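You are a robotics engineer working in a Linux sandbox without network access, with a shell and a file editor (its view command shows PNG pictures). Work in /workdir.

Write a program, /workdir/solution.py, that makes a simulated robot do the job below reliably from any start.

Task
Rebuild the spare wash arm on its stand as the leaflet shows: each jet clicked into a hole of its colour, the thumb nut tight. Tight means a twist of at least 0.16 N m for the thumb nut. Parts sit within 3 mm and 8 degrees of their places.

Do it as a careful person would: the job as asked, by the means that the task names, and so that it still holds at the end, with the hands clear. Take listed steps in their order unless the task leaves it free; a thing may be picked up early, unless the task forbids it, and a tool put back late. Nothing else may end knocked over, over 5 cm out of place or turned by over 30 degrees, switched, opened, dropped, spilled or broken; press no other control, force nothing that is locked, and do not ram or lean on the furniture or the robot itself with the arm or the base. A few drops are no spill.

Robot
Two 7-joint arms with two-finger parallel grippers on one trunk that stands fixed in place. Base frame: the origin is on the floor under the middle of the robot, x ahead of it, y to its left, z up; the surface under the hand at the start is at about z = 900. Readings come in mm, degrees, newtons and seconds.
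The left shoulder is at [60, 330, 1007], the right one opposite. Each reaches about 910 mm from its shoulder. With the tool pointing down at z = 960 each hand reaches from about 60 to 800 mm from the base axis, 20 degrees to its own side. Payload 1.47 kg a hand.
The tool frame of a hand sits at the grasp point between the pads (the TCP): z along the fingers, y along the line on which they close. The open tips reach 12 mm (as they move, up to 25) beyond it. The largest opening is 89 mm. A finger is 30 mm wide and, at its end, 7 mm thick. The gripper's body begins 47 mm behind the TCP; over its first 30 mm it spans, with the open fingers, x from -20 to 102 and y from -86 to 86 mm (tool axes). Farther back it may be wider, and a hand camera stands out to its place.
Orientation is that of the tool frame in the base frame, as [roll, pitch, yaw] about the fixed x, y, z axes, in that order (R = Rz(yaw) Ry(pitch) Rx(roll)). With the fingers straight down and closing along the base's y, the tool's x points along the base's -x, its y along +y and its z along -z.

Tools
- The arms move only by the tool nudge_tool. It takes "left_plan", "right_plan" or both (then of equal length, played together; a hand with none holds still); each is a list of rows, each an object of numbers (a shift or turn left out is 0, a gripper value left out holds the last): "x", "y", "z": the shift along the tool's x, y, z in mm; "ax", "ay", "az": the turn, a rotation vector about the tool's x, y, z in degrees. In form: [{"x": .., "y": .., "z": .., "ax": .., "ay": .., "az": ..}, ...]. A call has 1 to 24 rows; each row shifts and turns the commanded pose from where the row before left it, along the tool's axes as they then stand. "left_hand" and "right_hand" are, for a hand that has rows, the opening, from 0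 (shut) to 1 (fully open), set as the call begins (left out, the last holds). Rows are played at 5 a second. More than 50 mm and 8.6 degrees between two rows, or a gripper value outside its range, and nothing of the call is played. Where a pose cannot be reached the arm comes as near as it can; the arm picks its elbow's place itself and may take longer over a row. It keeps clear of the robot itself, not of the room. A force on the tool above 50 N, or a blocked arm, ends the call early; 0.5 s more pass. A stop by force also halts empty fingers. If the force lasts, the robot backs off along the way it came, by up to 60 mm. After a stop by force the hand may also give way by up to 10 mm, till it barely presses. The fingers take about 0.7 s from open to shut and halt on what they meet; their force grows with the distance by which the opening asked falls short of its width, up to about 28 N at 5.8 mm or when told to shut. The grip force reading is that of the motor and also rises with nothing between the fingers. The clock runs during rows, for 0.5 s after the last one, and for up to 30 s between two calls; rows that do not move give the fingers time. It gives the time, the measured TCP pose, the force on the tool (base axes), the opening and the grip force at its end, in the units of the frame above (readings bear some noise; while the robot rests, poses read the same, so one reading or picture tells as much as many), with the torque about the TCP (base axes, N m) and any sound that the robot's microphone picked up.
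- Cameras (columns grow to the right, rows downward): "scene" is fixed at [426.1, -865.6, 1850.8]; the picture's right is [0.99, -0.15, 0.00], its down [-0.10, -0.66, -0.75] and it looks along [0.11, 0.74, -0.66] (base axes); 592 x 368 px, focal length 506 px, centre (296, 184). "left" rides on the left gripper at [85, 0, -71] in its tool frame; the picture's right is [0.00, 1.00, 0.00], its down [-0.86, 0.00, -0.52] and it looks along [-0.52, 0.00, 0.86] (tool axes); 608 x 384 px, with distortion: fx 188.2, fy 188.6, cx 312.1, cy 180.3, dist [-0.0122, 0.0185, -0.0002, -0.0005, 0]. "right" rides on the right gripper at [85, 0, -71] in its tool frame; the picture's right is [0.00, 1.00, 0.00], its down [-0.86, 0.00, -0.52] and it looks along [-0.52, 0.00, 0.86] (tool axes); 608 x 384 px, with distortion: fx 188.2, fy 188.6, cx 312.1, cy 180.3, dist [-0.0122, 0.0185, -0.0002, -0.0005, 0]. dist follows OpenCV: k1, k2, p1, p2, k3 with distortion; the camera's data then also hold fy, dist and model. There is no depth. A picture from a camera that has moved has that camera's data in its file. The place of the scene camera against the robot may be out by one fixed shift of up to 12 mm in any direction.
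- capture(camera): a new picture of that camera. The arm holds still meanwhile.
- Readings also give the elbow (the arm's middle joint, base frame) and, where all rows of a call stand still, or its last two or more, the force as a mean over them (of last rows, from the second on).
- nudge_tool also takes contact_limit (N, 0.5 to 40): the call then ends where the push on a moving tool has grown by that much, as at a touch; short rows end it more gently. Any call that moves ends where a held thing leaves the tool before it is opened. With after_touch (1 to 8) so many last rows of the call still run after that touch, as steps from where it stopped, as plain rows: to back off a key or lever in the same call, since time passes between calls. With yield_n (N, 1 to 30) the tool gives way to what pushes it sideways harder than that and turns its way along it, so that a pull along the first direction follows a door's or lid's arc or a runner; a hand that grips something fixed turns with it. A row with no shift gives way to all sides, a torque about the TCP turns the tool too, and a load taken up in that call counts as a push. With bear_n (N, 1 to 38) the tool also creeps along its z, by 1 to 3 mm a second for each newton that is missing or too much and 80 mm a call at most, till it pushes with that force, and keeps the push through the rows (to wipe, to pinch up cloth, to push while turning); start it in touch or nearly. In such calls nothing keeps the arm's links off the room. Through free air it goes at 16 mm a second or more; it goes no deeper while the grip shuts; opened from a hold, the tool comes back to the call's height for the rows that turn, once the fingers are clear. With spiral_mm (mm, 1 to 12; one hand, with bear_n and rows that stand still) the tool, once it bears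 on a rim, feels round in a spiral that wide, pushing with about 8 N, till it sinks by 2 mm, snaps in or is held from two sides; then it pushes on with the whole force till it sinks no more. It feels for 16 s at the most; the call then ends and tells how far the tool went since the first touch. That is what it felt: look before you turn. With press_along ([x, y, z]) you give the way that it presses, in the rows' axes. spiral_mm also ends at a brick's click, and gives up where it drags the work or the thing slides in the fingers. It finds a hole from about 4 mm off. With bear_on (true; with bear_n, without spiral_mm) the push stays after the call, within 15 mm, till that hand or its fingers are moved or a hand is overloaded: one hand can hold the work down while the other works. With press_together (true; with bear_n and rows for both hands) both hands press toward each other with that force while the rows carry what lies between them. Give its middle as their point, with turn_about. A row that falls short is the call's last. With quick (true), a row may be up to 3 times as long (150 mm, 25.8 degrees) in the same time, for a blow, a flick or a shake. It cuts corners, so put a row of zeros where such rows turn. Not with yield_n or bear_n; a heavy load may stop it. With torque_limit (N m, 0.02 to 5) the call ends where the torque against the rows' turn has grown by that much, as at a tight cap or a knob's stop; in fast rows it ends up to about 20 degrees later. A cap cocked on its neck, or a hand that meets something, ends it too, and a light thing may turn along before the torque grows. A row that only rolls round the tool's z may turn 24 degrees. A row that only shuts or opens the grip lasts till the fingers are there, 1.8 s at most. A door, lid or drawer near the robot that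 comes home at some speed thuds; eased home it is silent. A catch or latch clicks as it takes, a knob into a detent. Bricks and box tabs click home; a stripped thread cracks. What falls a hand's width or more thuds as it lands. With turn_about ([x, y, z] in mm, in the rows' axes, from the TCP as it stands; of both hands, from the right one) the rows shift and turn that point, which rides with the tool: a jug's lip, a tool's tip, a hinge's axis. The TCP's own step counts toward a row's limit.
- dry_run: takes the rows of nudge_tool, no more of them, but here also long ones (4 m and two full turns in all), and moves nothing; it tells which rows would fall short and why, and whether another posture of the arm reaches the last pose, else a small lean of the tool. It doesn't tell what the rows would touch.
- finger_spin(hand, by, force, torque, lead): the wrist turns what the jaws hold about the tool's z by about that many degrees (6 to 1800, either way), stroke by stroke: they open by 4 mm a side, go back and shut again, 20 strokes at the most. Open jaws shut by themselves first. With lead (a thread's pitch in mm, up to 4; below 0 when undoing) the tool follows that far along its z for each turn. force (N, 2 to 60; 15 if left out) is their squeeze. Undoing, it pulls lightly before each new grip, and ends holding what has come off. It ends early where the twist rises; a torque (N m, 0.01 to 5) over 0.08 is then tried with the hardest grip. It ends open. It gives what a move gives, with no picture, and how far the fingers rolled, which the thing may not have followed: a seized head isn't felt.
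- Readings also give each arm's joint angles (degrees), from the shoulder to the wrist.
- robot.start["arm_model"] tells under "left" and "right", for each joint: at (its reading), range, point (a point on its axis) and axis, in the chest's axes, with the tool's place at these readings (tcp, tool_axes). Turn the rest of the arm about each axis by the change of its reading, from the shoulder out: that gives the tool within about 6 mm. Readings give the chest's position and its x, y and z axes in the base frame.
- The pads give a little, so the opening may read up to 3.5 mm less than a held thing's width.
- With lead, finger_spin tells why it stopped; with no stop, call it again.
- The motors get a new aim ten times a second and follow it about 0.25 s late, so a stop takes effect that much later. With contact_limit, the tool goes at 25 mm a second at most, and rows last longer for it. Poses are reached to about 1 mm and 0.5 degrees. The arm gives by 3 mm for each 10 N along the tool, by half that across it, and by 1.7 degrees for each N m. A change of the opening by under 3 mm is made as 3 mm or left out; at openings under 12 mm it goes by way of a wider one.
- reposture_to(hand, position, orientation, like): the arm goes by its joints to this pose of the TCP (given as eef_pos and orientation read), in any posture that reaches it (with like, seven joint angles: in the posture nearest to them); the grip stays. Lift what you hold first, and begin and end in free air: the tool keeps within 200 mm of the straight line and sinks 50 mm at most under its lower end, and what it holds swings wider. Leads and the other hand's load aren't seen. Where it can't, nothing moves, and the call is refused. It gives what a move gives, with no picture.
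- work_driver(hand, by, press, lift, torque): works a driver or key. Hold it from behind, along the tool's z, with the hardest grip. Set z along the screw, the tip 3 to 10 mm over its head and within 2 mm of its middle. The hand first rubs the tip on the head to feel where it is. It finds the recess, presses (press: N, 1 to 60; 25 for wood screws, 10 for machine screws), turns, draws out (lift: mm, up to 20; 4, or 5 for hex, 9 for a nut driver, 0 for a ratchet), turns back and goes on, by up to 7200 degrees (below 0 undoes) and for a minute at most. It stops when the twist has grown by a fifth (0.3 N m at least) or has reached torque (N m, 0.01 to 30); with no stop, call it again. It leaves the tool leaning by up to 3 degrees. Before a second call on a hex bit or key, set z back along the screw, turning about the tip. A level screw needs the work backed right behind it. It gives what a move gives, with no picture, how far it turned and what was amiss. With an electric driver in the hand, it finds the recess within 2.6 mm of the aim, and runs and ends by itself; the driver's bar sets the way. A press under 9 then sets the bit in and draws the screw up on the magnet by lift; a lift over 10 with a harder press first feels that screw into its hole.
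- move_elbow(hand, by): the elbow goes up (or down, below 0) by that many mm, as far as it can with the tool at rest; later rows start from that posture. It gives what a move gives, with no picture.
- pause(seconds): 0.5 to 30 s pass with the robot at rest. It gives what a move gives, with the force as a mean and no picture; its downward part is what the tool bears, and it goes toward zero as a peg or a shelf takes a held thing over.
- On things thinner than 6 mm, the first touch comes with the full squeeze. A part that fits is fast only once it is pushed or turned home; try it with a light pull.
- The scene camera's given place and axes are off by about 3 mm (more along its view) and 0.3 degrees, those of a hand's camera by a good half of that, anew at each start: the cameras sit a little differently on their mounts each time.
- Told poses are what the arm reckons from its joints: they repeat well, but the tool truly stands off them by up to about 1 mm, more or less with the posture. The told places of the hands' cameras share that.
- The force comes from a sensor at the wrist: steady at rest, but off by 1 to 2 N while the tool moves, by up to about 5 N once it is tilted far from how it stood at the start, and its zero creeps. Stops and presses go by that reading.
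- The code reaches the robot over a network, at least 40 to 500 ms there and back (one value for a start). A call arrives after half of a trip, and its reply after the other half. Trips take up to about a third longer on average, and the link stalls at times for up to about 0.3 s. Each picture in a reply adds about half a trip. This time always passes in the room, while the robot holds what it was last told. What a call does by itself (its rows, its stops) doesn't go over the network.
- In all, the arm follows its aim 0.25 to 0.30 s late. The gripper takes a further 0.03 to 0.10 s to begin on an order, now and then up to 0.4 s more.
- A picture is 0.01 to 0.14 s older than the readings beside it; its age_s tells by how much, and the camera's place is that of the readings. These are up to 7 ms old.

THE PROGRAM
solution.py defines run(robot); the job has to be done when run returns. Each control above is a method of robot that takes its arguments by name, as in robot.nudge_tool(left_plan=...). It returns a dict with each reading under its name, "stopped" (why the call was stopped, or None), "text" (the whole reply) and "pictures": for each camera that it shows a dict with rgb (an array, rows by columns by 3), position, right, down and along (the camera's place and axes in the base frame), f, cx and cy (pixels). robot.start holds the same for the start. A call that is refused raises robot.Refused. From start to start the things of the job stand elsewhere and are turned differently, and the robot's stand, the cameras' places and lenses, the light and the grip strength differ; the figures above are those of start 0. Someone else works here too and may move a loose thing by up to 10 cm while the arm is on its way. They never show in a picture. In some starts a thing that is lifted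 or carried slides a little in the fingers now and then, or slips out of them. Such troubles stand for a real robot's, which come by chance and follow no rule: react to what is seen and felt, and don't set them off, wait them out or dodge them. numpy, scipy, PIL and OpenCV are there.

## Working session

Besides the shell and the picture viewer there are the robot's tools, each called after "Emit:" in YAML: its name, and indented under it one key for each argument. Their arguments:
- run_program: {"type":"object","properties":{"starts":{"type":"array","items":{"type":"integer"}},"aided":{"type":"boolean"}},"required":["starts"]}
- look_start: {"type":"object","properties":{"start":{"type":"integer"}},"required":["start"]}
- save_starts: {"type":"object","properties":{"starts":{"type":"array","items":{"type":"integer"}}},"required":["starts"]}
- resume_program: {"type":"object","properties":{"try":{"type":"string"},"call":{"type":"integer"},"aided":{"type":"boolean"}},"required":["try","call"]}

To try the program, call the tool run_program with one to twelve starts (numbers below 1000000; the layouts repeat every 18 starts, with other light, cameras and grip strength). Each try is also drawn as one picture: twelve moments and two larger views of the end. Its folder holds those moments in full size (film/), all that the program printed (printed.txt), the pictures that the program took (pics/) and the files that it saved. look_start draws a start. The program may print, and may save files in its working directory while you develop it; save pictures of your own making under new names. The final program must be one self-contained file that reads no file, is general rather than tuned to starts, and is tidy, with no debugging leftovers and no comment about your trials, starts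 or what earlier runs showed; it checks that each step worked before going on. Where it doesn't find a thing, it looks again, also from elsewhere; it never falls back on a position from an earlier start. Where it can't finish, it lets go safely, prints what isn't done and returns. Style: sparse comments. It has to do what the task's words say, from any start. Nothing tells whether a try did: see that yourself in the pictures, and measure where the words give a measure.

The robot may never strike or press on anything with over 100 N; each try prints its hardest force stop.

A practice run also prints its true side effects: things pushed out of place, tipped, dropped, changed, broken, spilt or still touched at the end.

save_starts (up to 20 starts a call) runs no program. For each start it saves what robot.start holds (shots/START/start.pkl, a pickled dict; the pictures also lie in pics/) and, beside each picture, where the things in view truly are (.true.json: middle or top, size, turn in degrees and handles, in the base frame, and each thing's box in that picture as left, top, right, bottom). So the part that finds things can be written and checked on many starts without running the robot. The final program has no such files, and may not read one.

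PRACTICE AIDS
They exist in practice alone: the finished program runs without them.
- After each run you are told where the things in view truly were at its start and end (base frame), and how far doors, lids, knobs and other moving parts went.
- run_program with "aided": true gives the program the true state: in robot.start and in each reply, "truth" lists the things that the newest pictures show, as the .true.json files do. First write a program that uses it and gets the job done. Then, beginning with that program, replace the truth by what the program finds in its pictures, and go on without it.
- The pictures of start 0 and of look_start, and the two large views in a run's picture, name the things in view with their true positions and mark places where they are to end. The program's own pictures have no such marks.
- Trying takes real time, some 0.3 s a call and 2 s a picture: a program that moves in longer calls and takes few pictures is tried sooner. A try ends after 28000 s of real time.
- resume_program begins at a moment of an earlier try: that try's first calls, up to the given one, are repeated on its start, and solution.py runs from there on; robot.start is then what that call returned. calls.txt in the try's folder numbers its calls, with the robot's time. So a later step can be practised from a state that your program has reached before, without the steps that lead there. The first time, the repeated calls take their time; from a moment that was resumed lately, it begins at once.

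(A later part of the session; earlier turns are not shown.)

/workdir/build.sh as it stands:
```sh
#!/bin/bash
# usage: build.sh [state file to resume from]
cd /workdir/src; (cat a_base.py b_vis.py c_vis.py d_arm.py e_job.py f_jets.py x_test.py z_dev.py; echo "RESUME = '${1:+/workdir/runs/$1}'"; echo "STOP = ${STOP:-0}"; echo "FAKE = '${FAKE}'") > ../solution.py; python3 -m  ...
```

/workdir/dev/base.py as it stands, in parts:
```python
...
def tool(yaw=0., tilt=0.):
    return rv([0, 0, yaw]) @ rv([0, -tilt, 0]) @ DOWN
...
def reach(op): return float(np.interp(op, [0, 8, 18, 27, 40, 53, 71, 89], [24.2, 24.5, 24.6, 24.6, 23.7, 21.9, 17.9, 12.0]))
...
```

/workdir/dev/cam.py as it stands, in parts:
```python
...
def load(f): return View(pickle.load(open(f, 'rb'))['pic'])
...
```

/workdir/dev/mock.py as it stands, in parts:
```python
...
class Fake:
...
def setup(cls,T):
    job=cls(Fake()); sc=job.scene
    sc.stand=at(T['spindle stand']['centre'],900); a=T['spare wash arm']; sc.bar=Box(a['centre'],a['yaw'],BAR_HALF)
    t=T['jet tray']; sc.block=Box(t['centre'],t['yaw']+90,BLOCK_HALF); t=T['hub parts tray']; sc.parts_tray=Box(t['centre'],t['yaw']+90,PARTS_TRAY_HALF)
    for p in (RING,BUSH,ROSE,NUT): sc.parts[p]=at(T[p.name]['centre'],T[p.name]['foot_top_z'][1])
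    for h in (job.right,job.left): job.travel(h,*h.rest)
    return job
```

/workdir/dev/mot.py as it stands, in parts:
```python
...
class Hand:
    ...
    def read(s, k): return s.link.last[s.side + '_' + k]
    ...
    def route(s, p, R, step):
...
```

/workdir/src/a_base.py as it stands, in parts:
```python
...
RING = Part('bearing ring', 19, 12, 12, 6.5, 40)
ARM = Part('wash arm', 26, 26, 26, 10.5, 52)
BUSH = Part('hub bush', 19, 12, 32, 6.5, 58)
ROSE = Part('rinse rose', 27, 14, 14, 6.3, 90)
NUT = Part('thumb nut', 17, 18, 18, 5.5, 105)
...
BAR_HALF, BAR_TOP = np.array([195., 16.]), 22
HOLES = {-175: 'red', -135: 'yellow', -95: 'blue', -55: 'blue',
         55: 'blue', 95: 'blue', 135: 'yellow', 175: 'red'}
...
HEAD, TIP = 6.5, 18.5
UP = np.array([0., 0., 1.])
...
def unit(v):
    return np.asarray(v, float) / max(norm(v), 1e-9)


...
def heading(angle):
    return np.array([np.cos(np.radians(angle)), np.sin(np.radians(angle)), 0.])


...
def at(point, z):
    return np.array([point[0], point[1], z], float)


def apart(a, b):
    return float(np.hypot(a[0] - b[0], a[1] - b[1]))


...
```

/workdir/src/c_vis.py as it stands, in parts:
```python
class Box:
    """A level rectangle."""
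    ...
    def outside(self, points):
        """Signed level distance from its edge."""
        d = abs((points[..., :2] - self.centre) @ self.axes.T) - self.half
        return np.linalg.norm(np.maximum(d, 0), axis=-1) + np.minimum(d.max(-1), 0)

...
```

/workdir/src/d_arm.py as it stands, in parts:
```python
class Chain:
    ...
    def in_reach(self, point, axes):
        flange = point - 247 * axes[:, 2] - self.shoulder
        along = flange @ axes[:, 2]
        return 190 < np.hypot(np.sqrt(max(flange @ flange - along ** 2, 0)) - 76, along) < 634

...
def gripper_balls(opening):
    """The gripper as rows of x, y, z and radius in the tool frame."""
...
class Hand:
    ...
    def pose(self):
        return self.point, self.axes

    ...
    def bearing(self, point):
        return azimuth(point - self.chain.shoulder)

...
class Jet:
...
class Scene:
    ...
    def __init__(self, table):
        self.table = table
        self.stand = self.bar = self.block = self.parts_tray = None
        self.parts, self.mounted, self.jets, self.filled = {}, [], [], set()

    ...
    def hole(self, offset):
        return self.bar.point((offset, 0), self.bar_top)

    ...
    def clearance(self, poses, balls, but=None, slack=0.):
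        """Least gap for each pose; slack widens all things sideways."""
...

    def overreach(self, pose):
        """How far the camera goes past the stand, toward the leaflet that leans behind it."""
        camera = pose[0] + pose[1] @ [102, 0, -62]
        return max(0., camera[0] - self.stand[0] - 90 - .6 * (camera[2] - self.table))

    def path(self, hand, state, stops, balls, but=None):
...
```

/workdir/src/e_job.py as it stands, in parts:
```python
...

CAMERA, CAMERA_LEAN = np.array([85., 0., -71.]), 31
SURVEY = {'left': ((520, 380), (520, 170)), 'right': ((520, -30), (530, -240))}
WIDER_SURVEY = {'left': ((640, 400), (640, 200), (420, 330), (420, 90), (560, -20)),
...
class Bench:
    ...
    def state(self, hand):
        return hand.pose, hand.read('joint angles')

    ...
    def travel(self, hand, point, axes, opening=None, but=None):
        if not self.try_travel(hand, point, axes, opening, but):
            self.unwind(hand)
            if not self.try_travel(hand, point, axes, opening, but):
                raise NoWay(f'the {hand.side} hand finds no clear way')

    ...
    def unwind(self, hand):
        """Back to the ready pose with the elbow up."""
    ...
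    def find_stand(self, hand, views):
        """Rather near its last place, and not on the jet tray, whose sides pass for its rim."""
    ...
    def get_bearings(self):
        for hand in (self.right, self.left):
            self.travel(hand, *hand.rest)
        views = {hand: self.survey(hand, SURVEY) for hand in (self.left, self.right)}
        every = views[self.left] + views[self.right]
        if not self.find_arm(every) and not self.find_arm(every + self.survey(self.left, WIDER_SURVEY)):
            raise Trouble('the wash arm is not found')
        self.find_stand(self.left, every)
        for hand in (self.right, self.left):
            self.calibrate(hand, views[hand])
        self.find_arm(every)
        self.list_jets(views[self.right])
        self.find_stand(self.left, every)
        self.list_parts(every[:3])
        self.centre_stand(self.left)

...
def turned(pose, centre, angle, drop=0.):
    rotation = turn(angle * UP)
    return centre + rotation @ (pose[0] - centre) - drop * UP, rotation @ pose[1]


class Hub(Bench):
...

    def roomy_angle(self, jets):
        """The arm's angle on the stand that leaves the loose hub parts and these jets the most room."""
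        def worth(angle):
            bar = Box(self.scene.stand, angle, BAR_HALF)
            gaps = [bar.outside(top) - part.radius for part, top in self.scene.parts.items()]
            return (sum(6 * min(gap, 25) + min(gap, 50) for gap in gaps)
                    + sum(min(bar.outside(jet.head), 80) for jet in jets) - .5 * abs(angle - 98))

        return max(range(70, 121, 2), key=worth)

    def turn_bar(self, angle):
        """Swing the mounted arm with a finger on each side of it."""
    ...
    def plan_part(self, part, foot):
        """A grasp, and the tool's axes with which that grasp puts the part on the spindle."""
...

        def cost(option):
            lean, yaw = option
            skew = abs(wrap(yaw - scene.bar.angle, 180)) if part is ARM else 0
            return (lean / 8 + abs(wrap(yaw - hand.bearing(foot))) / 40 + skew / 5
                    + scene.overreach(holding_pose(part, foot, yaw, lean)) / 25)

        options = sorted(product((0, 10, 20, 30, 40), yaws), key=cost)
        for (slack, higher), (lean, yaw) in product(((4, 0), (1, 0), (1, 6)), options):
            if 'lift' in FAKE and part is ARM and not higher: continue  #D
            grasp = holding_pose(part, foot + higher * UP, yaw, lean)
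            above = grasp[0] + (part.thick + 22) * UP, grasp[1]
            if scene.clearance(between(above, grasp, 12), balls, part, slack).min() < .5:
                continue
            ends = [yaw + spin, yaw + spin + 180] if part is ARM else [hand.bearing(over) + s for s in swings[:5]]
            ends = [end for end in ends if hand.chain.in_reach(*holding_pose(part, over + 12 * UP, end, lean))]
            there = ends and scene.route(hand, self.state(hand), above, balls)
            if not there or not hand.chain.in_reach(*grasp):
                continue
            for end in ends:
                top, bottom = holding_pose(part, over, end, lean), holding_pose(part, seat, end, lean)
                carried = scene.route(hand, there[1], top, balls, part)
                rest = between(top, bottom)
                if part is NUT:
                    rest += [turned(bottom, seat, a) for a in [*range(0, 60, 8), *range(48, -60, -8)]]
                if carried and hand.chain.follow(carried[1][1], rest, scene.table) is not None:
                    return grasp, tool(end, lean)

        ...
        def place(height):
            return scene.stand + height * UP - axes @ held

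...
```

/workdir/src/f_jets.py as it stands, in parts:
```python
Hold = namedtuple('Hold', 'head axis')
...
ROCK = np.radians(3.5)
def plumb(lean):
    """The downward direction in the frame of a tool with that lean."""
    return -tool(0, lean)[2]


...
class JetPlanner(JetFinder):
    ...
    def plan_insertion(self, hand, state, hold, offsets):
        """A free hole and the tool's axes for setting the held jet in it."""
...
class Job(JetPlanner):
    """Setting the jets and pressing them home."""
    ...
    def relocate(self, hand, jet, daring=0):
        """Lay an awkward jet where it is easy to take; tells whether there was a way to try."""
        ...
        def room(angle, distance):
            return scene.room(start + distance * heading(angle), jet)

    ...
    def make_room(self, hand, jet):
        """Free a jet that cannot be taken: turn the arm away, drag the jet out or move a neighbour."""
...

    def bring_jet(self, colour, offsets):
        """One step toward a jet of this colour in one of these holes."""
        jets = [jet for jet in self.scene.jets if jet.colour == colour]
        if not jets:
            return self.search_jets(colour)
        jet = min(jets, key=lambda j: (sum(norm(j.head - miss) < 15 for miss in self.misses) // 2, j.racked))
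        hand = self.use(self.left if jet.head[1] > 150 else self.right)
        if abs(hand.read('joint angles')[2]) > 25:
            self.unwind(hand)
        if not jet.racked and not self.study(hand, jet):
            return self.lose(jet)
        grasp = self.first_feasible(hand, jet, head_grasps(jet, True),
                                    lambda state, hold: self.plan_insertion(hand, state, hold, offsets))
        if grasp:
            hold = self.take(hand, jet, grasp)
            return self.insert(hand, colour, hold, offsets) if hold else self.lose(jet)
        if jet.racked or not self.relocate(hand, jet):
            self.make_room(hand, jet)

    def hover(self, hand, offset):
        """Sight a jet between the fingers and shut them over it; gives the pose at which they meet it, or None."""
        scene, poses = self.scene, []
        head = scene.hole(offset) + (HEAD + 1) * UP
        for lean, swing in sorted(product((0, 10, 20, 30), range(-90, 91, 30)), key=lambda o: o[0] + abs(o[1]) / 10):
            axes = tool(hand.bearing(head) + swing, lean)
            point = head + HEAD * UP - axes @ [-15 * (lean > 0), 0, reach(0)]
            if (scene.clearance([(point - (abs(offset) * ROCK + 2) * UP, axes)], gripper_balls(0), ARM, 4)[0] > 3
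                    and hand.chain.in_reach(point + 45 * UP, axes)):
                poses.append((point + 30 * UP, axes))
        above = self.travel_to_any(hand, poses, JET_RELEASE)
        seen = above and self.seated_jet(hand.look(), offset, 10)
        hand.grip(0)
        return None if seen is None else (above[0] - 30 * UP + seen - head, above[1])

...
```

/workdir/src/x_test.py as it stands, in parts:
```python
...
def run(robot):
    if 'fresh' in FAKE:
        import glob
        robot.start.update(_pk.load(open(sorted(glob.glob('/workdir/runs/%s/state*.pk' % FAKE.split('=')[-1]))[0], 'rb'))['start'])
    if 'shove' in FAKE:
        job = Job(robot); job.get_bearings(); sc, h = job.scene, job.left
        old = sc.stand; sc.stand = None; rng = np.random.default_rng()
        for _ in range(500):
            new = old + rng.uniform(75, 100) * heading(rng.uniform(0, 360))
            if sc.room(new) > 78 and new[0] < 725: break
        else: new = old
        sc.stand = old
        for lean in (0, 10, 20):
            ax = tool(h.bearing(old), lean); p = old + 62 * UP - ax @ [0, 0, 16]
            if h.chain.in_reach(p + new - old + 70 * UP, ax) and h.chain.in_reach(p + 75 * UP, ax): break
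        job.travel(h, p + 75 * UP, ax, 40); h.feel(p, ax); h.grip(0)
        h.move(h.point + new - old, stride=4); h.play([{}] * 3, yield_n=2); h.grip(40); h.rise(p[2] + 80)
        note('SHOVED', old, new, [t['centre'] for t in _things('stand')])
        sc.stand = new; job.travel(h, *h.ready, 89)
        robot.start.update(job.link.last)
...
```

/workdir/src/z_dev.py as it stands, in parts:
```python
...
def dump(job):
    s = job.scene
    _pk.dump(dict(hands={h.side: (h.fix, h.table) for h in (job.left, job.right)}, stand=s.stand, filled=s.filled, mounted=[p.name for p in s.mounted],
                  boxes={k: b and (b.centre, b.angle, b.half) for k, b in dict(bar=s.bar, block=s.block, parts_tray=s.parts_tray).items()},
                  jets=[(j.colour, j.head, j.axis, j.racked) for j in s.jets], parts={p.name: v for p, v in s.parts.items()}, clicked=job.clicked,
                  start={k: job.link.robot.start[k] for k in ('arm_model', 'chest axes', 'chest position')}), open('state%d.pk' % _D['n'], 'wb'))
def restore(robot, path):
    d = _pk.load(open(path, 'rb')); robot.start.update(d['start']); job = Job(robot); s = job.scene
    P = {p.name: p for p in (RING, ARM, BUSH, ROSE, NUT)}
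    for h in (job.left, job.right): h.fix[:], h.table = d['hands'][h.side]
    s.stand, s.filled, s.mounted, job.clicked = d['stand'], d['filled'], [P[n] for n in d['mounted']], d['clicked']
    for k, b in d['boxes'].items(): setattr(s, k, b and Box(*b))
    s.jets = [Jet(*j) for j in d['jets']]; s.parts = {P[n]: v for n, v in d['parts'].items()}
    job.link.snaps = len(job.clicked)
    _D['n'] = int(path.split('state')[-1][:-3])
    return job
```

```bash
cd /workdir; cut -c2-150 runs/043_start9/log.txt | grep -v "err hub\|err thumb\|err rinse" | sed -n 6,50p; echo -----; grep -n "insert" runs/043_start15/log.txt | tail -1; tac runs/043_start15/log.txt | sed '/insert/q' | tac | cut -c2-170 | head -40
```

```text
44 t88    err stand [-0.7 0.9]
51 t104 SHOVED [646.3 41.9 900.2] [687.5 -30.1 900.2] [[682.0 -19.0 959.0]]
79 t148 fix right 899.9 [ 1.1 -1.2 -2.2 0. -0.2 -0. ]
92 t175 fix left 900.2 [ 0.9 -1.9 2.8 -0.3 0.  0.1]
92 t175 jets [bR bR bR bR yL yR rL rR]
92 t175    err bearing ring [-1.4 0.4]
95 t185 stays -0.06
104 t198 stays 0.79
104 t198    err stand [-0.8 1.5]
104 t198 plan bearing ring -14.08 40.0 -33.45
107 t201    err bearing ring [ 0. -0.6]
115 t212    > nudge_tool stopped in row 4 (left hand): the held thing left the tool; the commanded pose is now the measured one [heard: thud]
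115 t212 AGAIN bearing ring
121 t219 plan bearing ring -21.16 40.0 -33.45
135 t239 stays 0.46
135 t239 in hand bearing ring [0. 0. 0.]
135 t239    err bearing ring [ 0.6 -0.1] dz 0.16 tilt 179
143 t248 lowered bearing ring True 103.31 [-1.4 -1.2 0.8]
148 t253 spindle [ 2.4 -1.6 0.3] [ 0.4 0.1 -0.2]
158 t264 spindle [-0.4 -0.6 -0.1] [1.5 2.6 0.1]
161 t268 lowered bearing ring False 49.43 [-1.5 -0.7 0.8]
166 t273 spindle [ 0.2 -0.1 -0.4] [-0.2 -0.1 0.2]
170 t277 spindle [-0.4 -0.4 0. ] [-0.1 0.3 -0.2]
173 t281 unwind left [ 716.7 -102.8 1062. ] [ 14.  40.8 31.1 65.5 -29.5 39.6 14.4]
175 t285 unwound [ 15.3 -29.5  1.1 123.9  0.3 70.6  1.1]
178 t289 stays 0.77
178 t289    err stand [-1.1 1.1]
178 t289 AGAIN wash arm
184 t297 unwind left [ 483.9 170.1 1095.1] [ 8.5 -27.2 14.5 132.5 -7.5 45.2 27.1]
186 t302 unwound [ 14.6 -29.5  1.6 124.  0.7 70.6  0.6]
189 t306 stays 0.79
189 t306    err stand [-1.1 1.6]
189 t306 AGAIN wash arm
195 t314 unwind left [ 482.9 170.4 1095.5] [ 8.4 -27.3 14.6 132.4 -7.4 45.4 26.8]
197 t319 unwound [ 14.2 -29.7  1.8 124.  0.9 70.5  1. ]
200 t324 stays 0.81
200 t324    err stand [-0.1 1.2]
200 t324 AGAIN wash arm
206 t333 unwind left [ 483.7 171. 1096.1] [ 8.6 -27.  14.2 131.9 -7.2 46.  26.8]
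208 t338 unwound [ 14.5 -29.6  1.7 123.9  0.5 70.7  0.7]
211 t342 stays 0.78
211 t342    err stand [-1.2 1.2]
211 t342 AGAIN wash arm
217 t350 unwind left [ 483.3 169.7 1096.2] [ 8.6 -27.2 14.4 132.2 -7.3 45.5 27. ]
219 t354 unwound [ 14.5 -29.4  1.7 123.8  0.7 70.8  1. ]
-----
131:#474 t914 insert 95 yaw 29.38 seated 7.5 7.1 [ 0.1 -0.3 4.6] [ 0.2 -0.4 4.3]
474 t914 insert 95 yaw 29.38 seated 7.5 7.1 [ 0.1 -0.3 4.6] [ 0.2 -0.4 4.3]
480 t921 bar 5.61 [ 0.5 -0.7 0. ] 119.38 -0.28
480 t921 sits 95 0.93 [ 0.3 -0.5 0. ]
484 t927 bar 6.05 [0.4 0.7 0. ] 119.56 0.12
487 t932 bar 6.44 [ 0. -0.3 0. ] 119.48 0.12
487 t932 sits -95 0.96 [-0.2 0.2 0. ]
491 t937 bar 6.06 [0.3 0.1 0. ] 119.56 0.24
494 t942 bar 6.5 [ 0.3 -0.4 0. ] 119.5 0.24
494 t942 sits -95 0.96 [-0.3 0.4 0. ]
498 t948 bar 6.04 [0.5 0.2 0. ] 119.56 0.24
501 t952 bar 6.45 [ 0. -0.3 0. ] 119.48 0.12
501 t952 sits -95 0.96 [-0.2 0.3 0. ]
505 t959 bar 6.08 [0.4 0.7 0. ] 119.5 0.0
508 t963 bar 6.48 [ 0. -0.3 0. ] 119.44 0.12
508 t963 sits -95 0.96 [-0.  0.3 0. ]
512 t970 bar 6.05 [0.4 0.3 0. ] 119.56 0.12
515 t975 bar 6.52 [ 0.3 -0.4 0. ] 119.48 0.24
515 t975 sits -95 0.96 [-0.3 0.5 0. ]
519 t981 bar 6.04 [0.6 0.1 0. ] 119.62 0.24
522 t986 bar 6.44 [ 0. -0.2 0. ] 119.54 0.12
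522 t986 sits -95 0.96 [-0.1 0.2 0. ]
526 t994 bar 6.05 [0.3 0.3 0. ] 119.56 0.12
529 t998 bar 6.5 [ 0.1 -0.2 0. ] 119.42 0.12
529 t998 sits -95 0.96 [-0.  0.4 0. ]
533 t1005 bar 6.09 [0.5 0.2 0. ] 119.58 0.28
536 t1009 bar 6.46 [-0.1 -0.3 0. ] 119.44 0.0
536 t1009 sits -95 0.96 [-0.1 0.1 0. ]
540 t1016 bar 6.06 [0.2 0.3 0. ] 119.5 0.0
543 t1021 bar 6.45 [ 0.3 -0.5 0. ] 119.44 0.12
543 t1021 sits -95 0.96 [-0.  0.4 0. ]
547 t1028 bar 6.04 [0.4 0.2 0. ] 119.5 0.12
550 t1032 bar 6.52 [0. 0. 0.] 119.44 0.0
550 t1032 sits -95 0.96 [0. 0.1 0. ]
554 t1038 bar 6.05 [0.3 0.2 0. ] 119.56 0.24
557 t1043 bar 6.5 [ 0.1 -0.2 0. ] 119.48 0.24
557 t1043 sits -95 0.96 [-0.2 0.4 0. ]
561 t1050 bar 6.03 [0.1 0.3 0. ] 119.5 0.0
564 t1055 bar 6.51 [ 0.1 -0.3 0. ] 119.44 0.12
564 t1055 sits -95 0.96 [0. 0.2 0. ]
568 t1062 bar 6.03 [0.4 0.4 0. ] 119.56 0.12
```

View /workdir/runs/043_start15/film.png

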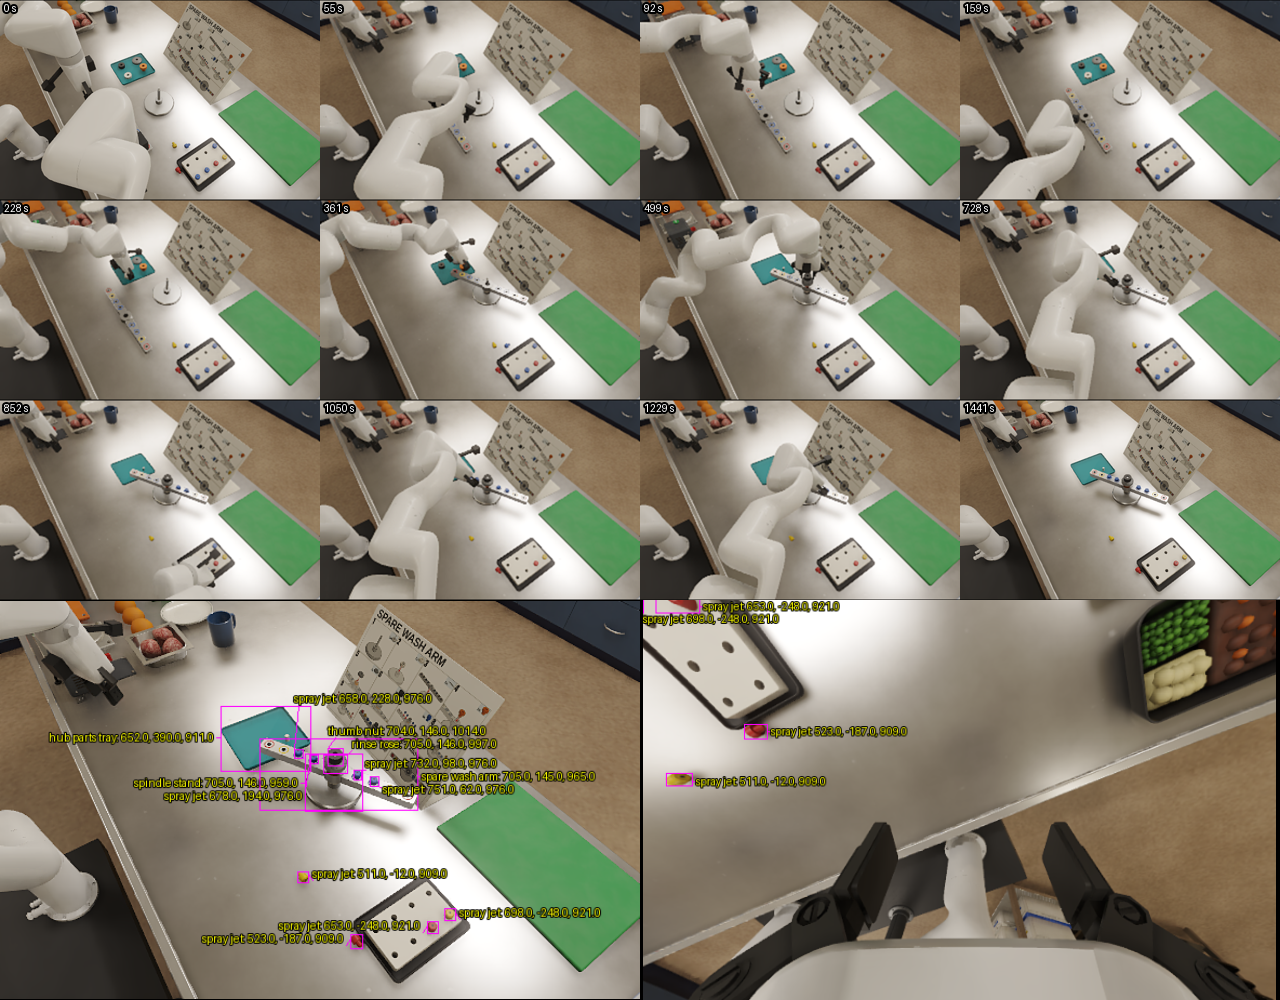

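```bash
cd /workdir; cat dev/mock.py dev/m_hub.py dev/m_ins.py
```

```text
import sys,glob,pickle,time,types
SRC=''.join(open('/workdir/src/'+f).read() for f in sorted(__import__('os').listdir('/workdir/src')) if f[0] in 'abcdef' and f.endswith('.py'))
exec(SRC+open('/workdir/src/z_dev.py').read()); note=lambda *a: print(*[_f(x) for x in a])
class Fake:
    class Refused(Exception): pass
    def __init__(s):
        s.start=pickle.load(open('/workdir/shots/0/start.pkl','rb'))
        s.ch={k:Chain(s.start,k) for k in('left','right')}
        s.q={k:np.array(s.start[k+'_joint angles'],float) for k in s.ch}; s.op={'left':89,'right':89}
        s.p={k:s.ch[k].forward(s.q[k])[:2] for k in s.ch}
    def reply(s):
        o=dict(stopped=None,text='',t=0)
        for k in s.ch:
            o[k+'_eef_pos']=s.p[k][0]; o[k+'_orientation']=Rotation.from_matrix(s.p[k][1]).as_euler('xyz',degrees=True); o[k+'_joint angles']=s.q[k]; o[k+'_opening']=s.op[k]
        return o
    def nudge_tool(s,**a):
        for k in s.ch:
            if k+'_hand' in a: s.op[k]=89*a[k+'_hand']
            for r in a.get(k+'_plan',[]):
                p,R=s.p[k]; g=lambda n:np.array([r.get(x,0.) for x in n])
                s.p[k]=(p+R@g('xyz'),R@turn(g(('ax','ay','az'))))
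                q=s.ch[k].solve(s.q[k],*s.p[k])[0]
                if q is None: print('MOCK IK FAIL',k,s.p[k][0],s.q[k])
                else: s.q[k]=q
        return s.reply()
    def reposture_to(s,hand,position,orientation,like):
        p,R=np.array(position),Rotation.from_euler('xyz',orientation,degrees=True).as_matrix()
        s.q[hand]=s.ch[hand].solve(np.array(like,float),p,R)[0]; s.p[hand]=(p,R); return s.reply()
def things(folder):
    T={}
    for f in sorted(glob.glob(folder+'/*.pkl'))[:4 if 'p0' in sorted(glob.glob(folder+'/*.pkl'))[0] else 99]:
        for t in pickle.load(open(f,'rb'))['read']['truth']: T[t['name'] if t['name']!='spray jet' else tuple(t['centre'])]=t
    return T
def setup(cls,T):
    job=cls(Fake()); sc=job.scene
    sc.stand=at(T['spindle stand']['centre'],900); a=T['spare wash arm']; sc.bar=Box(a['centre'],a['yaw'],BAR_HALF)
    t=T['jet tray']; sc.block=Box(t['centre'],t['yaw']+90,BLOCK_HALF); t=T['hub parts tray']; sc.parts_tray=Box(t['centre'],t['yaw']+90,PARTS_TRAY_HALF)
    for p in (RING,BUSH,ROSE,NUT): sc.parts[p]=at(T[p.name]['centre'],T[p.name]['foot_top_z'][1])
    for h in (job.right,job.left): job.travel(h,*h.rest)
    return job
exec(open('/workdir/dev/mock.py').read())
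for f in ['012_start0']+['010_start%d'%s for s in (1,3,5,7,11,16)]:
    T=things('/workdir/runs/'+f); job=setup(Hub,T); sc=job.scene; o=f+' '; t=time.time()
    job.travel(job.left,*job.left.ready)
    for part in (RING,ARM,BUSH,ROSE,NUT):
        foot=at(sc.bar.centre,900) if part is ARM else sc.parts[part]-part.height*UP
        pl=job.plan_part(part,foot); o+=f"{part.name[-4:]} {None if pl is None else [round(wrap(x)) for x in pl]} "
        if pl:
            p,R=holding_pose(part,foot,*pl[:2]); job.travel(job.left,p+40*UP,R,2*part.radius+16); sc.parts.pop(part,0)
            if part is ARM: sc.bar=Box(sc.stand,98,BAR_HALF)
            job.travel(job.left,*holding_pose(part,sc.stand+131*UP,pl[2],pl[1])); sc.mounted.append(part)
    print(o,round(time.time()-t,1))
__name__='x'
exec(open('/workdir/dev/m_jet.py').read())
note=lambda *a: print('      !',*[_f(x) for x in a]) if a[0] in('unwind','travel fell short') else None
rng=np.random.default_rng(int(sys.argv[1]))
for s in map(int,sys.argv[2:]):
    job=mk(s,rng); sc=job.scene; h=job.right; print('layout',s,'bar',sc.bar.angle, _f(h.read('joint angles')))
    sc.jets=[j for j in sc.jets if j.racked]
    for off in (-55,-95,-135,-175,55,175):
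        if abs(h.read('joint angles')[2])>25: job.unwind(h)
        jet=Jet('blue',np.array([430,rng.uniform(-300,-60),909.]),heading(rng.uniform(110,290))); sc.jets.append(jet)
        g=job.first_feasible(h,jet,head_grasps(jet,True),lambda st,hold: job.plan_insertion(h,st,hold,[off]))
        sc.jets.remove(jet)
        if not g: print('  ',off,'NONE',_f(jet.head),round(azimuth(jet.axis))); continue
        job.travel(h,g.point+30*UP,g.axes,28); q0=h.read('joint angles'); hold=Hold((jet.head-g.point)@g.axes,jet.axis@g.axes)
        o,yaw=job.plan_insertion(h,job.state(h),hold,[off]); lp=job.look_pose(sc.hole(o),tool(yaw,lean_of(hold.axis)),hold)
        legs=sc.route(h,job.state(h),lp,gripper_balls(18))[0]
        job.travel(h,*lp); q1=h.read('joint angles'); 
        job.overlook(h,np.array([500,-150,1080.])) if 0 else job.travel(h,np.array([560,-250,960.]),tool(0,30))
        print('  ',off,round(lean_of(hold.axis)),'sq',round(yaw-sc.bar.angle+90),'br',round(yaw-h.bearing(sc.hole(o))),q0.round(),q1.round(),[round(l[0][0][2]) for l in legs],h.read('joint angles').round())
```

```bash
cd /workdir; cat dev/m_jet.py | head -40; ls shots | tr '\n' ' '; python3 - <<'EOF'
import glob,pickle,json
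L={}
for s in range(18):
    d=glob.glob(f'/workdir/runs/04[23]_start{s}')[0]; T={}; J={}
    for f in sorted(glob.glob(d+'/p*.pkl'))[:11]:
        for t in pickle.load(open(f,'rb'))['read']['truth']:
            if t['name']=='spray jet':
                if all(sum((a-b)**2 for a,b in zip(k,t['centre']))>100 for k in J): J[tuple(t['centre'])]=t
            else: T.setdefault(t['name'],t)
    T['jets']=list(J.values()); L[s]=T
    l=T.get('wash arm leaflet'); print(s,T['spindle stand']['centre'],l and (l['centre'],l['yaw'],l['size']),len(J),'hub parts tray' in T)
pickle.dump(L,open('/workdir/dev/layouts.pk','wb'))
EOF
```

```text
exec(open('/workdir/dev/mock.py').read())
import json
def layout(s):
    T={}
    for f in glob.glob(f'/workdir/shots/{s}/**/*.true.json',recursive=True):
        d=json.load(open(f)); d=d['things'] if isinstance(d,dict) and 'things' in d else d
        for t in d: T[t['name'] if t['name']!='spray jet' else tuple(t['centre'])]=t
    return T
def mk(s,rng):
    T=layout(s); job=Job(Fake()); sc=job.scene
    sc.stand=at(T['spindle stand']['centre'],900); sc.mounted=[RING,ARM,BUSH,ROSE,NUT]
    R=[t for k,t in T.items() if isinstance(k,tuple) and t['tilt']<5]
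    if 'jet tray' in T: sc.block=Box(T['jet tray']['centre'],T['jet tray']['yaw']+90,BLOCK_HALF)
    else:
        P=np.array([t['centre'] for t in R]); c=(P.max(0)+P.min(0))/2; sc.block=Box(c,R[0]['yaw']+90,BLOCK_HALF)
    for k,t in T.items():
        if isinstance(k,tuple):
            az=rng.uniform(0,360)
            if t['centre'][2]>914.5 and 80<t['tilt']<100: az=rng.choice([0,180])+sc.block.angle+(90 if abs((np.array(k[:2])-sc.block.centre)@sc.block.axes[0])>80 or s==7 else 0)
            if t['tilt']==51: az=sc.block.angle+rng.choice([0,180])
            a=heading(az)*np.sin(np.radians(t['tilt']))-UP*np.cos(np.radians(t['tilt']))
            h=np.array(k)-6*a
            if t['tilt']<5: h[2]=926.5
            if t['tilt']==180: h[2]=906.5
            sc.jets.append(Jet('blue',h,a,t['tilt']<5))
    sc.bar=Box(sc.stand,job.roomy_angle([j for j in sc.jets if not j.racked]),BAR_HALF)
    for h in (job.right,job.left): job.travel(h,*h.rest)
    job.travel(job.right,*job.right.ready)
    return job
if __name__=='__main__':
  rng=np.random.default_rng(int(sys.argv[1])); NOTE=[]
  note=lambda *a: NOTE.append(' '.join(str(_f(x)) for x in a[3:]))
  for s in map(int,sys.argv[2:]):
    job=mk(s,rng); sc=job.scene; h=job.right; print('layout',s,'bar',sc.bar.angle)
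    for jet,holes in [(j,[-135,135]) for j in sc.jets if not j.racked]+[([j for j in sc.jets if j.racked][0],[175]),([j for j in sc.jets if j.racked][-1],[55])]:
        t=time.time(); NOTE.clear(); res=[]
        def then(st,hold):
            res.append(job.plan_insertion(h,st,hold,holes)); return res[-1]
        g=job.first_feasible(h,jet,head_grasps(jet,True),then); how='direct'
        if not g:
0 1 10 11 12 13 14 15 16 17 2 3 4 5 6 7 8 9 0 [640.0, 106.0, 959.0] ([883.0, 220.0, 1033.0], -79.0, [420.0, 193.0, 265.0]) 8 True
1 [589.0, 97.0, 959.0] ([904.0, 268.0, 1033.0], -81.0, [420.0, 193.0, 265.0]) 8 True
2 [605.0, -42.0, 959.0] None 8 True
3 [642.0, -30.0, 959.0] None 8 True
4 [587.0, -13.0, 959.0] ([838.0, 140.0, 1033.0], -87.0, [420.0, 193.0, 265.0]) 8 True
5 [592.0, 32.0, 959.0] None 8 True
6 [639.0, 51.0, 959.0] ([874.0, 180.0, 1033.0], -85.0, [420.0, 193.0, 265.0]) 8 True
7 [585.0, 36.0, 959.0] ([810.0, 106.0, 1033.0], -96.0, [420.0, 193.0, 265.0]) 8 True
8 [591.0, 23.0, 959.0] None 8 True
9 [647.0, 41.0, 959.0] ([955.0, 129.0, 1033.0], -80.0, [420.0, 193.0, 265.0]) 8 True
10 [640.0, 80.0, 959.0] ([896.0, 261.0, 1033.0], -106.0, [420.0, 193.0, 265.0]) 8 True
11 [569.0, 2.0, 959.0] ([872.0, 165.0, 1033.0], -85.0, [420.0, 193.0, 265.0]) 8 True
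12 [587.0, 55.0, 959.0] ([886.0, 156.0, 1033.0], -85.0, [420.0, 193.0, 265.0]) 8 True
13 [635.0, 24.0, 959.0] ([898.0, 164.0, 1033.0], -75.0, [420.0, 193.0, 265.0]) 8 True
14 [592.0, 21.0, 959.0] ([884.0, 115.0, 1033.0], -90.0, [420.0, 193.0, 265.0]) 8 True
15 [640.0, 119.0, 959.0] ([939.0, 183.0, 1033.0], -93.0, [420.0, 193.0, 265.0]) 8 True
16 [594.0, 50.0, 959.0] ([905.0, 247.0, 1033.0], -92.0, [420.0, 193.0, 265.0]) 8 True
17 [590.0, 30.0, 959.0] ([864.0, 130.0, 1033.0], -94.0, [420.0, 193.0, 265.0]) 8 True
```

```bash
cd /workdir; cat > dev/m_reach.py <<'EOF'
FAKE=''
exec(open('/workdir/dev/mock.py').read())
note=lambda *a: None
L=pickle.load(open('/workdir/dev/layouts.pk','rb'))
job=Job(Fake()); sc=job.scene; sc.stand=np.array([600,0,900.])
for h in (job.right,job.left): job.travel(h,*h.rest); job.unwind(h)
sc.mounted=[RING,ARM,BUSH,ROSE,NUT]
def press_lean(hand,offset):
    head = sc.hole(offset) + (HEAD + 1) * UP
    for lean, swing in sorted(product((0, 10, 20, 30, 40), range(-90, 91, 30)), key=lambda o: o[0] + abs(o[1]) / 10):
        axes = tool(hand.bearing(head) + swing, lean)
        point = head + HEAD * UP - axes @ [-15 * (lean > 0), 0, reach(0)]
        if (sc.clearance([(point - (abs(offset) * ROCK + 2) * UP, axes)], gripper_balls(0), ARM, 4)[0] > 3 and hand.chain.in_reach(point + 45 * UP, axes)
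            and sc.route(hand,job.state(hand),(point+30*UP,axes),gripper_balls(25))): return str(lean//10)
    return '-'
def ins_lean(hand,offset):
    for k,lean in enumerate((15,30,45,60,75)):
        hold=Hold(np.array([-11.,0,20]),plumb(lean))
        if job.plan_insertion(hand,job.state(hand),hold,[offset]): return str(k+1)
    return '-'
for x in (600,650,700):
  for y in (-140,-70,80,150,220):
    o=f'{x} {y:4d} '
    for ang in (70,85,100,120):
        sc.stand=np.array([x,y,900.]); sc.bar=Box(sc.stand,ang,BAR_HALF)
        o+=f' | {ang} P '+''.join(press_lean(job.left if k>0 else job.right,k) for k in HOLES)+' I '+''.join(ins_lean(job.right,k) for k in HOLES)
    print(o,flush=True)
EOF
time python3 dev/m_reach.py
```

```text
600 -140  | 70 P 00002221 I 11122111 | 85 P 00002110 I 11122111 | 100 P 00002100 I 11122111 | 120 P 00001000 I 11122111
600  -70  | 70 P 00001111 I 11122112 | 85 P 00001000 I 11122111 | 100 P 00000000 I 11122111 | 120 P 10000000 I 11122111
600   80  | 70 P 00000000 I 11123233 | 85 P 00010000 I 11122223 | 100 P 00110000 I 11122222 | 120 P 21110000 I 11122112
600  150  | 70 P 00120000 I 1112-334 | 85 P 00120000 I 11123334 | 100 P 11220000 I 11122233 | 120 P 22220000 I 11122222
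600  220  | 70 P 01230000 I 1112---- | 85 P 11230000 I 1112-44- | 100 P 22230000 I 11223344 | 120 P 33330000 I 22223333
650 -140  | 70 P 00003322 I 11122112 | 85 P 00002221 I 11122111 | 100 P 00002210 I 11122111 | 120 P 21102100 I 11122111
650  -70  | 70 P 00002222 I 11122222 | 85 P 00002111 I 11122122 | 100 P 00002100 I 11122111 | 120 P 21111000 I 11122111
650   80  | 70 P 00121111 I 11124334 | 85 P 01120000 I 11123233 | 100 P 11220000 I 11122233 | 120 P 22220000 I 22222222
650  150  | 70 P 01220011 I 1112-34- | 85 P 11220000 I 1112434- | 100 P 22230000 I 11223334 | 120 P 33330000 I 22222233
650  220  | 70 P 12230011 I 1123---- | 85 P 22340000 I 1222---- | 100 P 23330000 I 2222444- | 120 P 44440000 I 33333334
700 -140  | 70 P 00014333 I 11122223 | 85 P 00113332 I 11122122 | 100 P 11113322 I 11122111 | 120 P 32223211 I 21122111
700  -70  | 70 P 00013333 I 11122233 | 85 P 01113222 I 11122223 | 100 P 22222211 I 11122222 | 120 P 32222110 I 22122111
700   80  | 70 P 01232222 I 1112534- | 85 P 12221111 I 11123344 | 100 P 22331100 I 12223333 | 120 P 33331000 I 22222223
700  150  | 70 P 12231222 I 11225--- | 85 P 22331111 I 122254-- | 100 P 33331000 I 2222434- | 120 P 44440000 I 33333333
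700  220  | 70 P 23341122 I 1223---- | 85 P 33341111 I 2223---- | 100 P 34440000 I 22335--- | 120 P ----0000 I 33334445
real	0m10.777s
user	0m10.701s
sys	0m0.106s
```

```bash
cd /workdir; cat > dev/m_hub2.py <<'EOF'
FAKE=''
exec(open('/workdir/dev/mock.py').read())
note=lambda *a: None
L=pickle.load(open('/workdir/dev/layouts.pk','rb'))
for s in map(int,sys.argv[1:]):
    T=L[s]; out=[]
    for a in range(0,360,30):
        job=setup(Job,T); sc=job.scene; old=sc.stand
        sc.jets=[Jet('blue',np.array(t['centre']),-UP if t['tilt']<5 else heading(0),t['tilt']<5) for t in T['jets']]
        sc.stand=None; new=None
        for r in (100,80,60):
            p=old+r*heading(a)
            if sc.room(p)>74 and p[0]<old[0]+60: new=p; break
        if new is None: continue
        sc.stand=new; sc.back=old[0]; job.unwind(job.left); o=''
        for part in (RING,ARM,BUSH,ROSE,NUT):
            foot=at(sc.bar.centre,900) if part is ARM else sc.parts[part]-part.height*UP
            pl=job.plan_part(part,foot); o+='-' if pl is None else str(round(np.degrees(np.arcsin(pl[1][2,0]))/10))
            if ARM in sc.mounted and sc.bar.outside(foot)<part.radius+15: o+='!'
            if part is ARM: sc.bar=Box(sc.stand,job.roomy_angle([j for j in sc.jets if not j.racked]),BAR_HALF)
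            sc.parts.pop(part,0); sc.mounted.append(part)
        if '-' in o or '!' in o or '4' in o: out.append(f'({new[0]:.0f},{new[1]:.0f}) {o} a{sc.bar.angle}')
    print(s,'; '.join(out),flush=True)
EOF
(python3 dev/m_hub2.py 0 1 2 3 4 5 6 7 8 > /tmp/a.txt 2>&1 & python3 dev/m_hub2.py 9 10 11 12 13 14 15 16 17 > /tmp/b.txt 2>&1; wait); cat /tmp/a.txt /tmp/b.txt
```

```text
0 
1 
2 (655,-129) 33334 a120
3 (592,-117) 24222 a70; (692,-117) 3443- a118; (694,-60) 34334 a110
4 
5 
6 
7 
8 
9 (697,-46) 34334 a108
10 
11 
12 
13 (685,-63) 33334 a120
14 
15 
16 
17 
```

```bash
cd /workdir; python3 - <<'EOF'
e=open('src/e_job.py').read(); f=open('src/f_jets.py').read(); d=open('src/d_arm.py').read(); x=open('src/x_test.py').read(); z=open('src/z_dev.py').read()
def sub(s,a,b):
    assert s.count(a)==1,(a,s.count(a)); return s.replace(a,b)
d=sub(d,'''        self.stand = self.bar = self.block = self.parts_tray = None
''','''        self.stand = self.first_stand = self.bar = self.block = self.parts_tray = None
''')
d=sub(d,'''    def overreach(self, pose):
        """How far the camera goes past the stand, toward the leaflet that leans behind it."""
        camera = pose[0] + pose[1] @ [102, 0, -62]
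        return max(0., camera[0] - self.stand[0] - 90 - .6 * (camera[2] - self.table))
''','''    def beyond(self, point):
        """How far a point goes into the room left for the leaflet, which leans behind the stand's first place."""
        back = np.clip(self.first_stand[0], self.stand[0] - 60, self.stand[0])
        return max(0., point[0] - back - 90 - .6 * (point[2] - self.table))

    def overreach(self, pose):
        return self.beyond(pose[0] + pose[1] @ CAMERA_EDGE)
''')
e=sub(e,'''CAMERA, CAMERA_LEAN = np.array([85., 0., -71.]), 31
''','''CAMERA, CAMERA_EDGE, CAMERA_LEAN = np.array([85., 0., -71.]), np.array([102., 0., -62.]), 31
''')
e=sub(e,'''        self.find_stand(self.left, every)
        for hand in (self.right, self.left):
''','''        self.find_stand(self.left, every)
        self.scene.first_stand = self.scene.stand
        for hand in (self.right, self.left):
''')
i=e.index('    def roomy_angle'); j=e.index('        return max(range(70, 121, 2)')
e=e[:i]+'''    def stretch(self, angle):
        """How far the last hole lies past the right hand's easy reach with the arm at that angle."""
        return max(0., apart(self.scene.stand + max(HOLES) * heading(angle), self.right.chain.shoulder) - 815)

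    def roomy_angle(self, jets):
        """The arm's angle on the stand that keeps it in reach and leaves hub parts and these jets the most room."""
        scene = self.scene

        def worth(angle):
            bar = Box(scene.stand, angle, BAR_HALF)
            gaps = [bar.outside(top) - part.radius for part, top in scene.parts.items()]
            ends = [bar.point((side * BAR_HALF[0], 0), scene.table + ARM.seat) for side in (-1, 1)]
            room = sum(6 * min(gap, 25) + min(gap, 50) for gap in gaps) - 6 * sum(map(scene.beyond, ends))
            room += sum(min(bar.outside(jet.head), 80) for jet in jets)
            return room - 3 * self.stretch(angle) - .5 * abs(angle - 98)

'''+e[j:]
e=sub(e,'''        for (slack, higher), (lean, yaw) in product(((4, 0), (1, 0), (1, 6)), options):
''','''        demands = (4, 0, 56), (1, 0, 56), (1, 0, 24), (1, 6, 24)
        for (slack, higher, sweep), (lean, yaw) in product(demands, options):
''')
e=sub(e,'''[*range(0, 60, 8), *range(48, -60, -8)]]''','''[*range(0, sweep, 8), *range(sweep, -sweep - 1, -8)]]''')
f=sub(f,'''        if jet.racked or not self.relocate(hand, jet):
            self.make_room(hand, jet)
''','''        if not self.turn_into_reach(jet) and (jet.racked or not self.relocate(hand, jet)):
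            self.make_room(hand, jet)
''')
f=sub(f,'''    def bring_jet(self, colour, offsets):''','''    def turn_into_reach(self, jet):
        """Bring the far holes nearer unless the arm would then cover the jet; tells whether it was turned."""
        scene, angle = self.scene, self.roomy_angle([jet])
        helps = (self.stretch(angle) < self.stretch(scene.bar.angle) - 10
                 and Box(scene.stand, angle, BAR_HALF).outside(jet.head) > 60)
        if helps:
            note('REACH', scene.bar.angle, angle)  #D
            self.turn_bar(angle)
        return helps

    def bring_jet(self, colour, offsets):''')
f=sub(f,'''sorted(product((0, 10, 20, 30), range(-90, 91, 30)), key=lambda o: o[0] + abs(o[1]) / 10)''','''sorted(product(range(0, 50, 10), range(-90, 91, 30)), key=lambda o: o[0] + abs(o[1]) / 10)''')
x=sub(x,'''        for _ in range(500):
            new = old + rng.uniform(75, 100) * heading(rng.uniform(0, 360))
            if sc.room(new) > 78 and new[0] < 725: break
        else: new = old
''','''        cands = [old + rng.uniform(75, 112) * heading(rng.uniform(0, 360)) for _ in range(1500)]
        cands = [c for c in cands if sc.room(c - 8 * unit(c - old)) > 74 and c[0] < old[0] + 62] or [old]
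        new = max(cands, key=lambda c: max(apart(c, k.chain.shoulder) for k in (job.left, job.right))) if 'far' in FAKE else cands[0]
''')
z=sub(z,'''    for k, b in d['boxes'].items()''','''    s.first_stand = s.stand
    for k, b in d['boxes'].items()''')
for n,s in (('e_job',e),('f_jets',f),('d_arm',d),('x_test',x),('z_dev',z)): open(f'src/{n}.py','w').write(s)
EOF
sed -i 's/sc.back=old\[0\]/sc.first_stand=old/' dev/m_hub2.py; python3 dev/m_hub2.py 2 3 9; FAKE="shove far" ./build.sh
```

```text
2 (655,-129) 33334 a110
3 (592,-117) 24222 a70; (692,-117) 34433 a110; (694,-60) 34334 a110
9 (697,-46) 34334 a108
2289 ../solution.py
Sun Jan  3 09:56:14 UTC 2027
```

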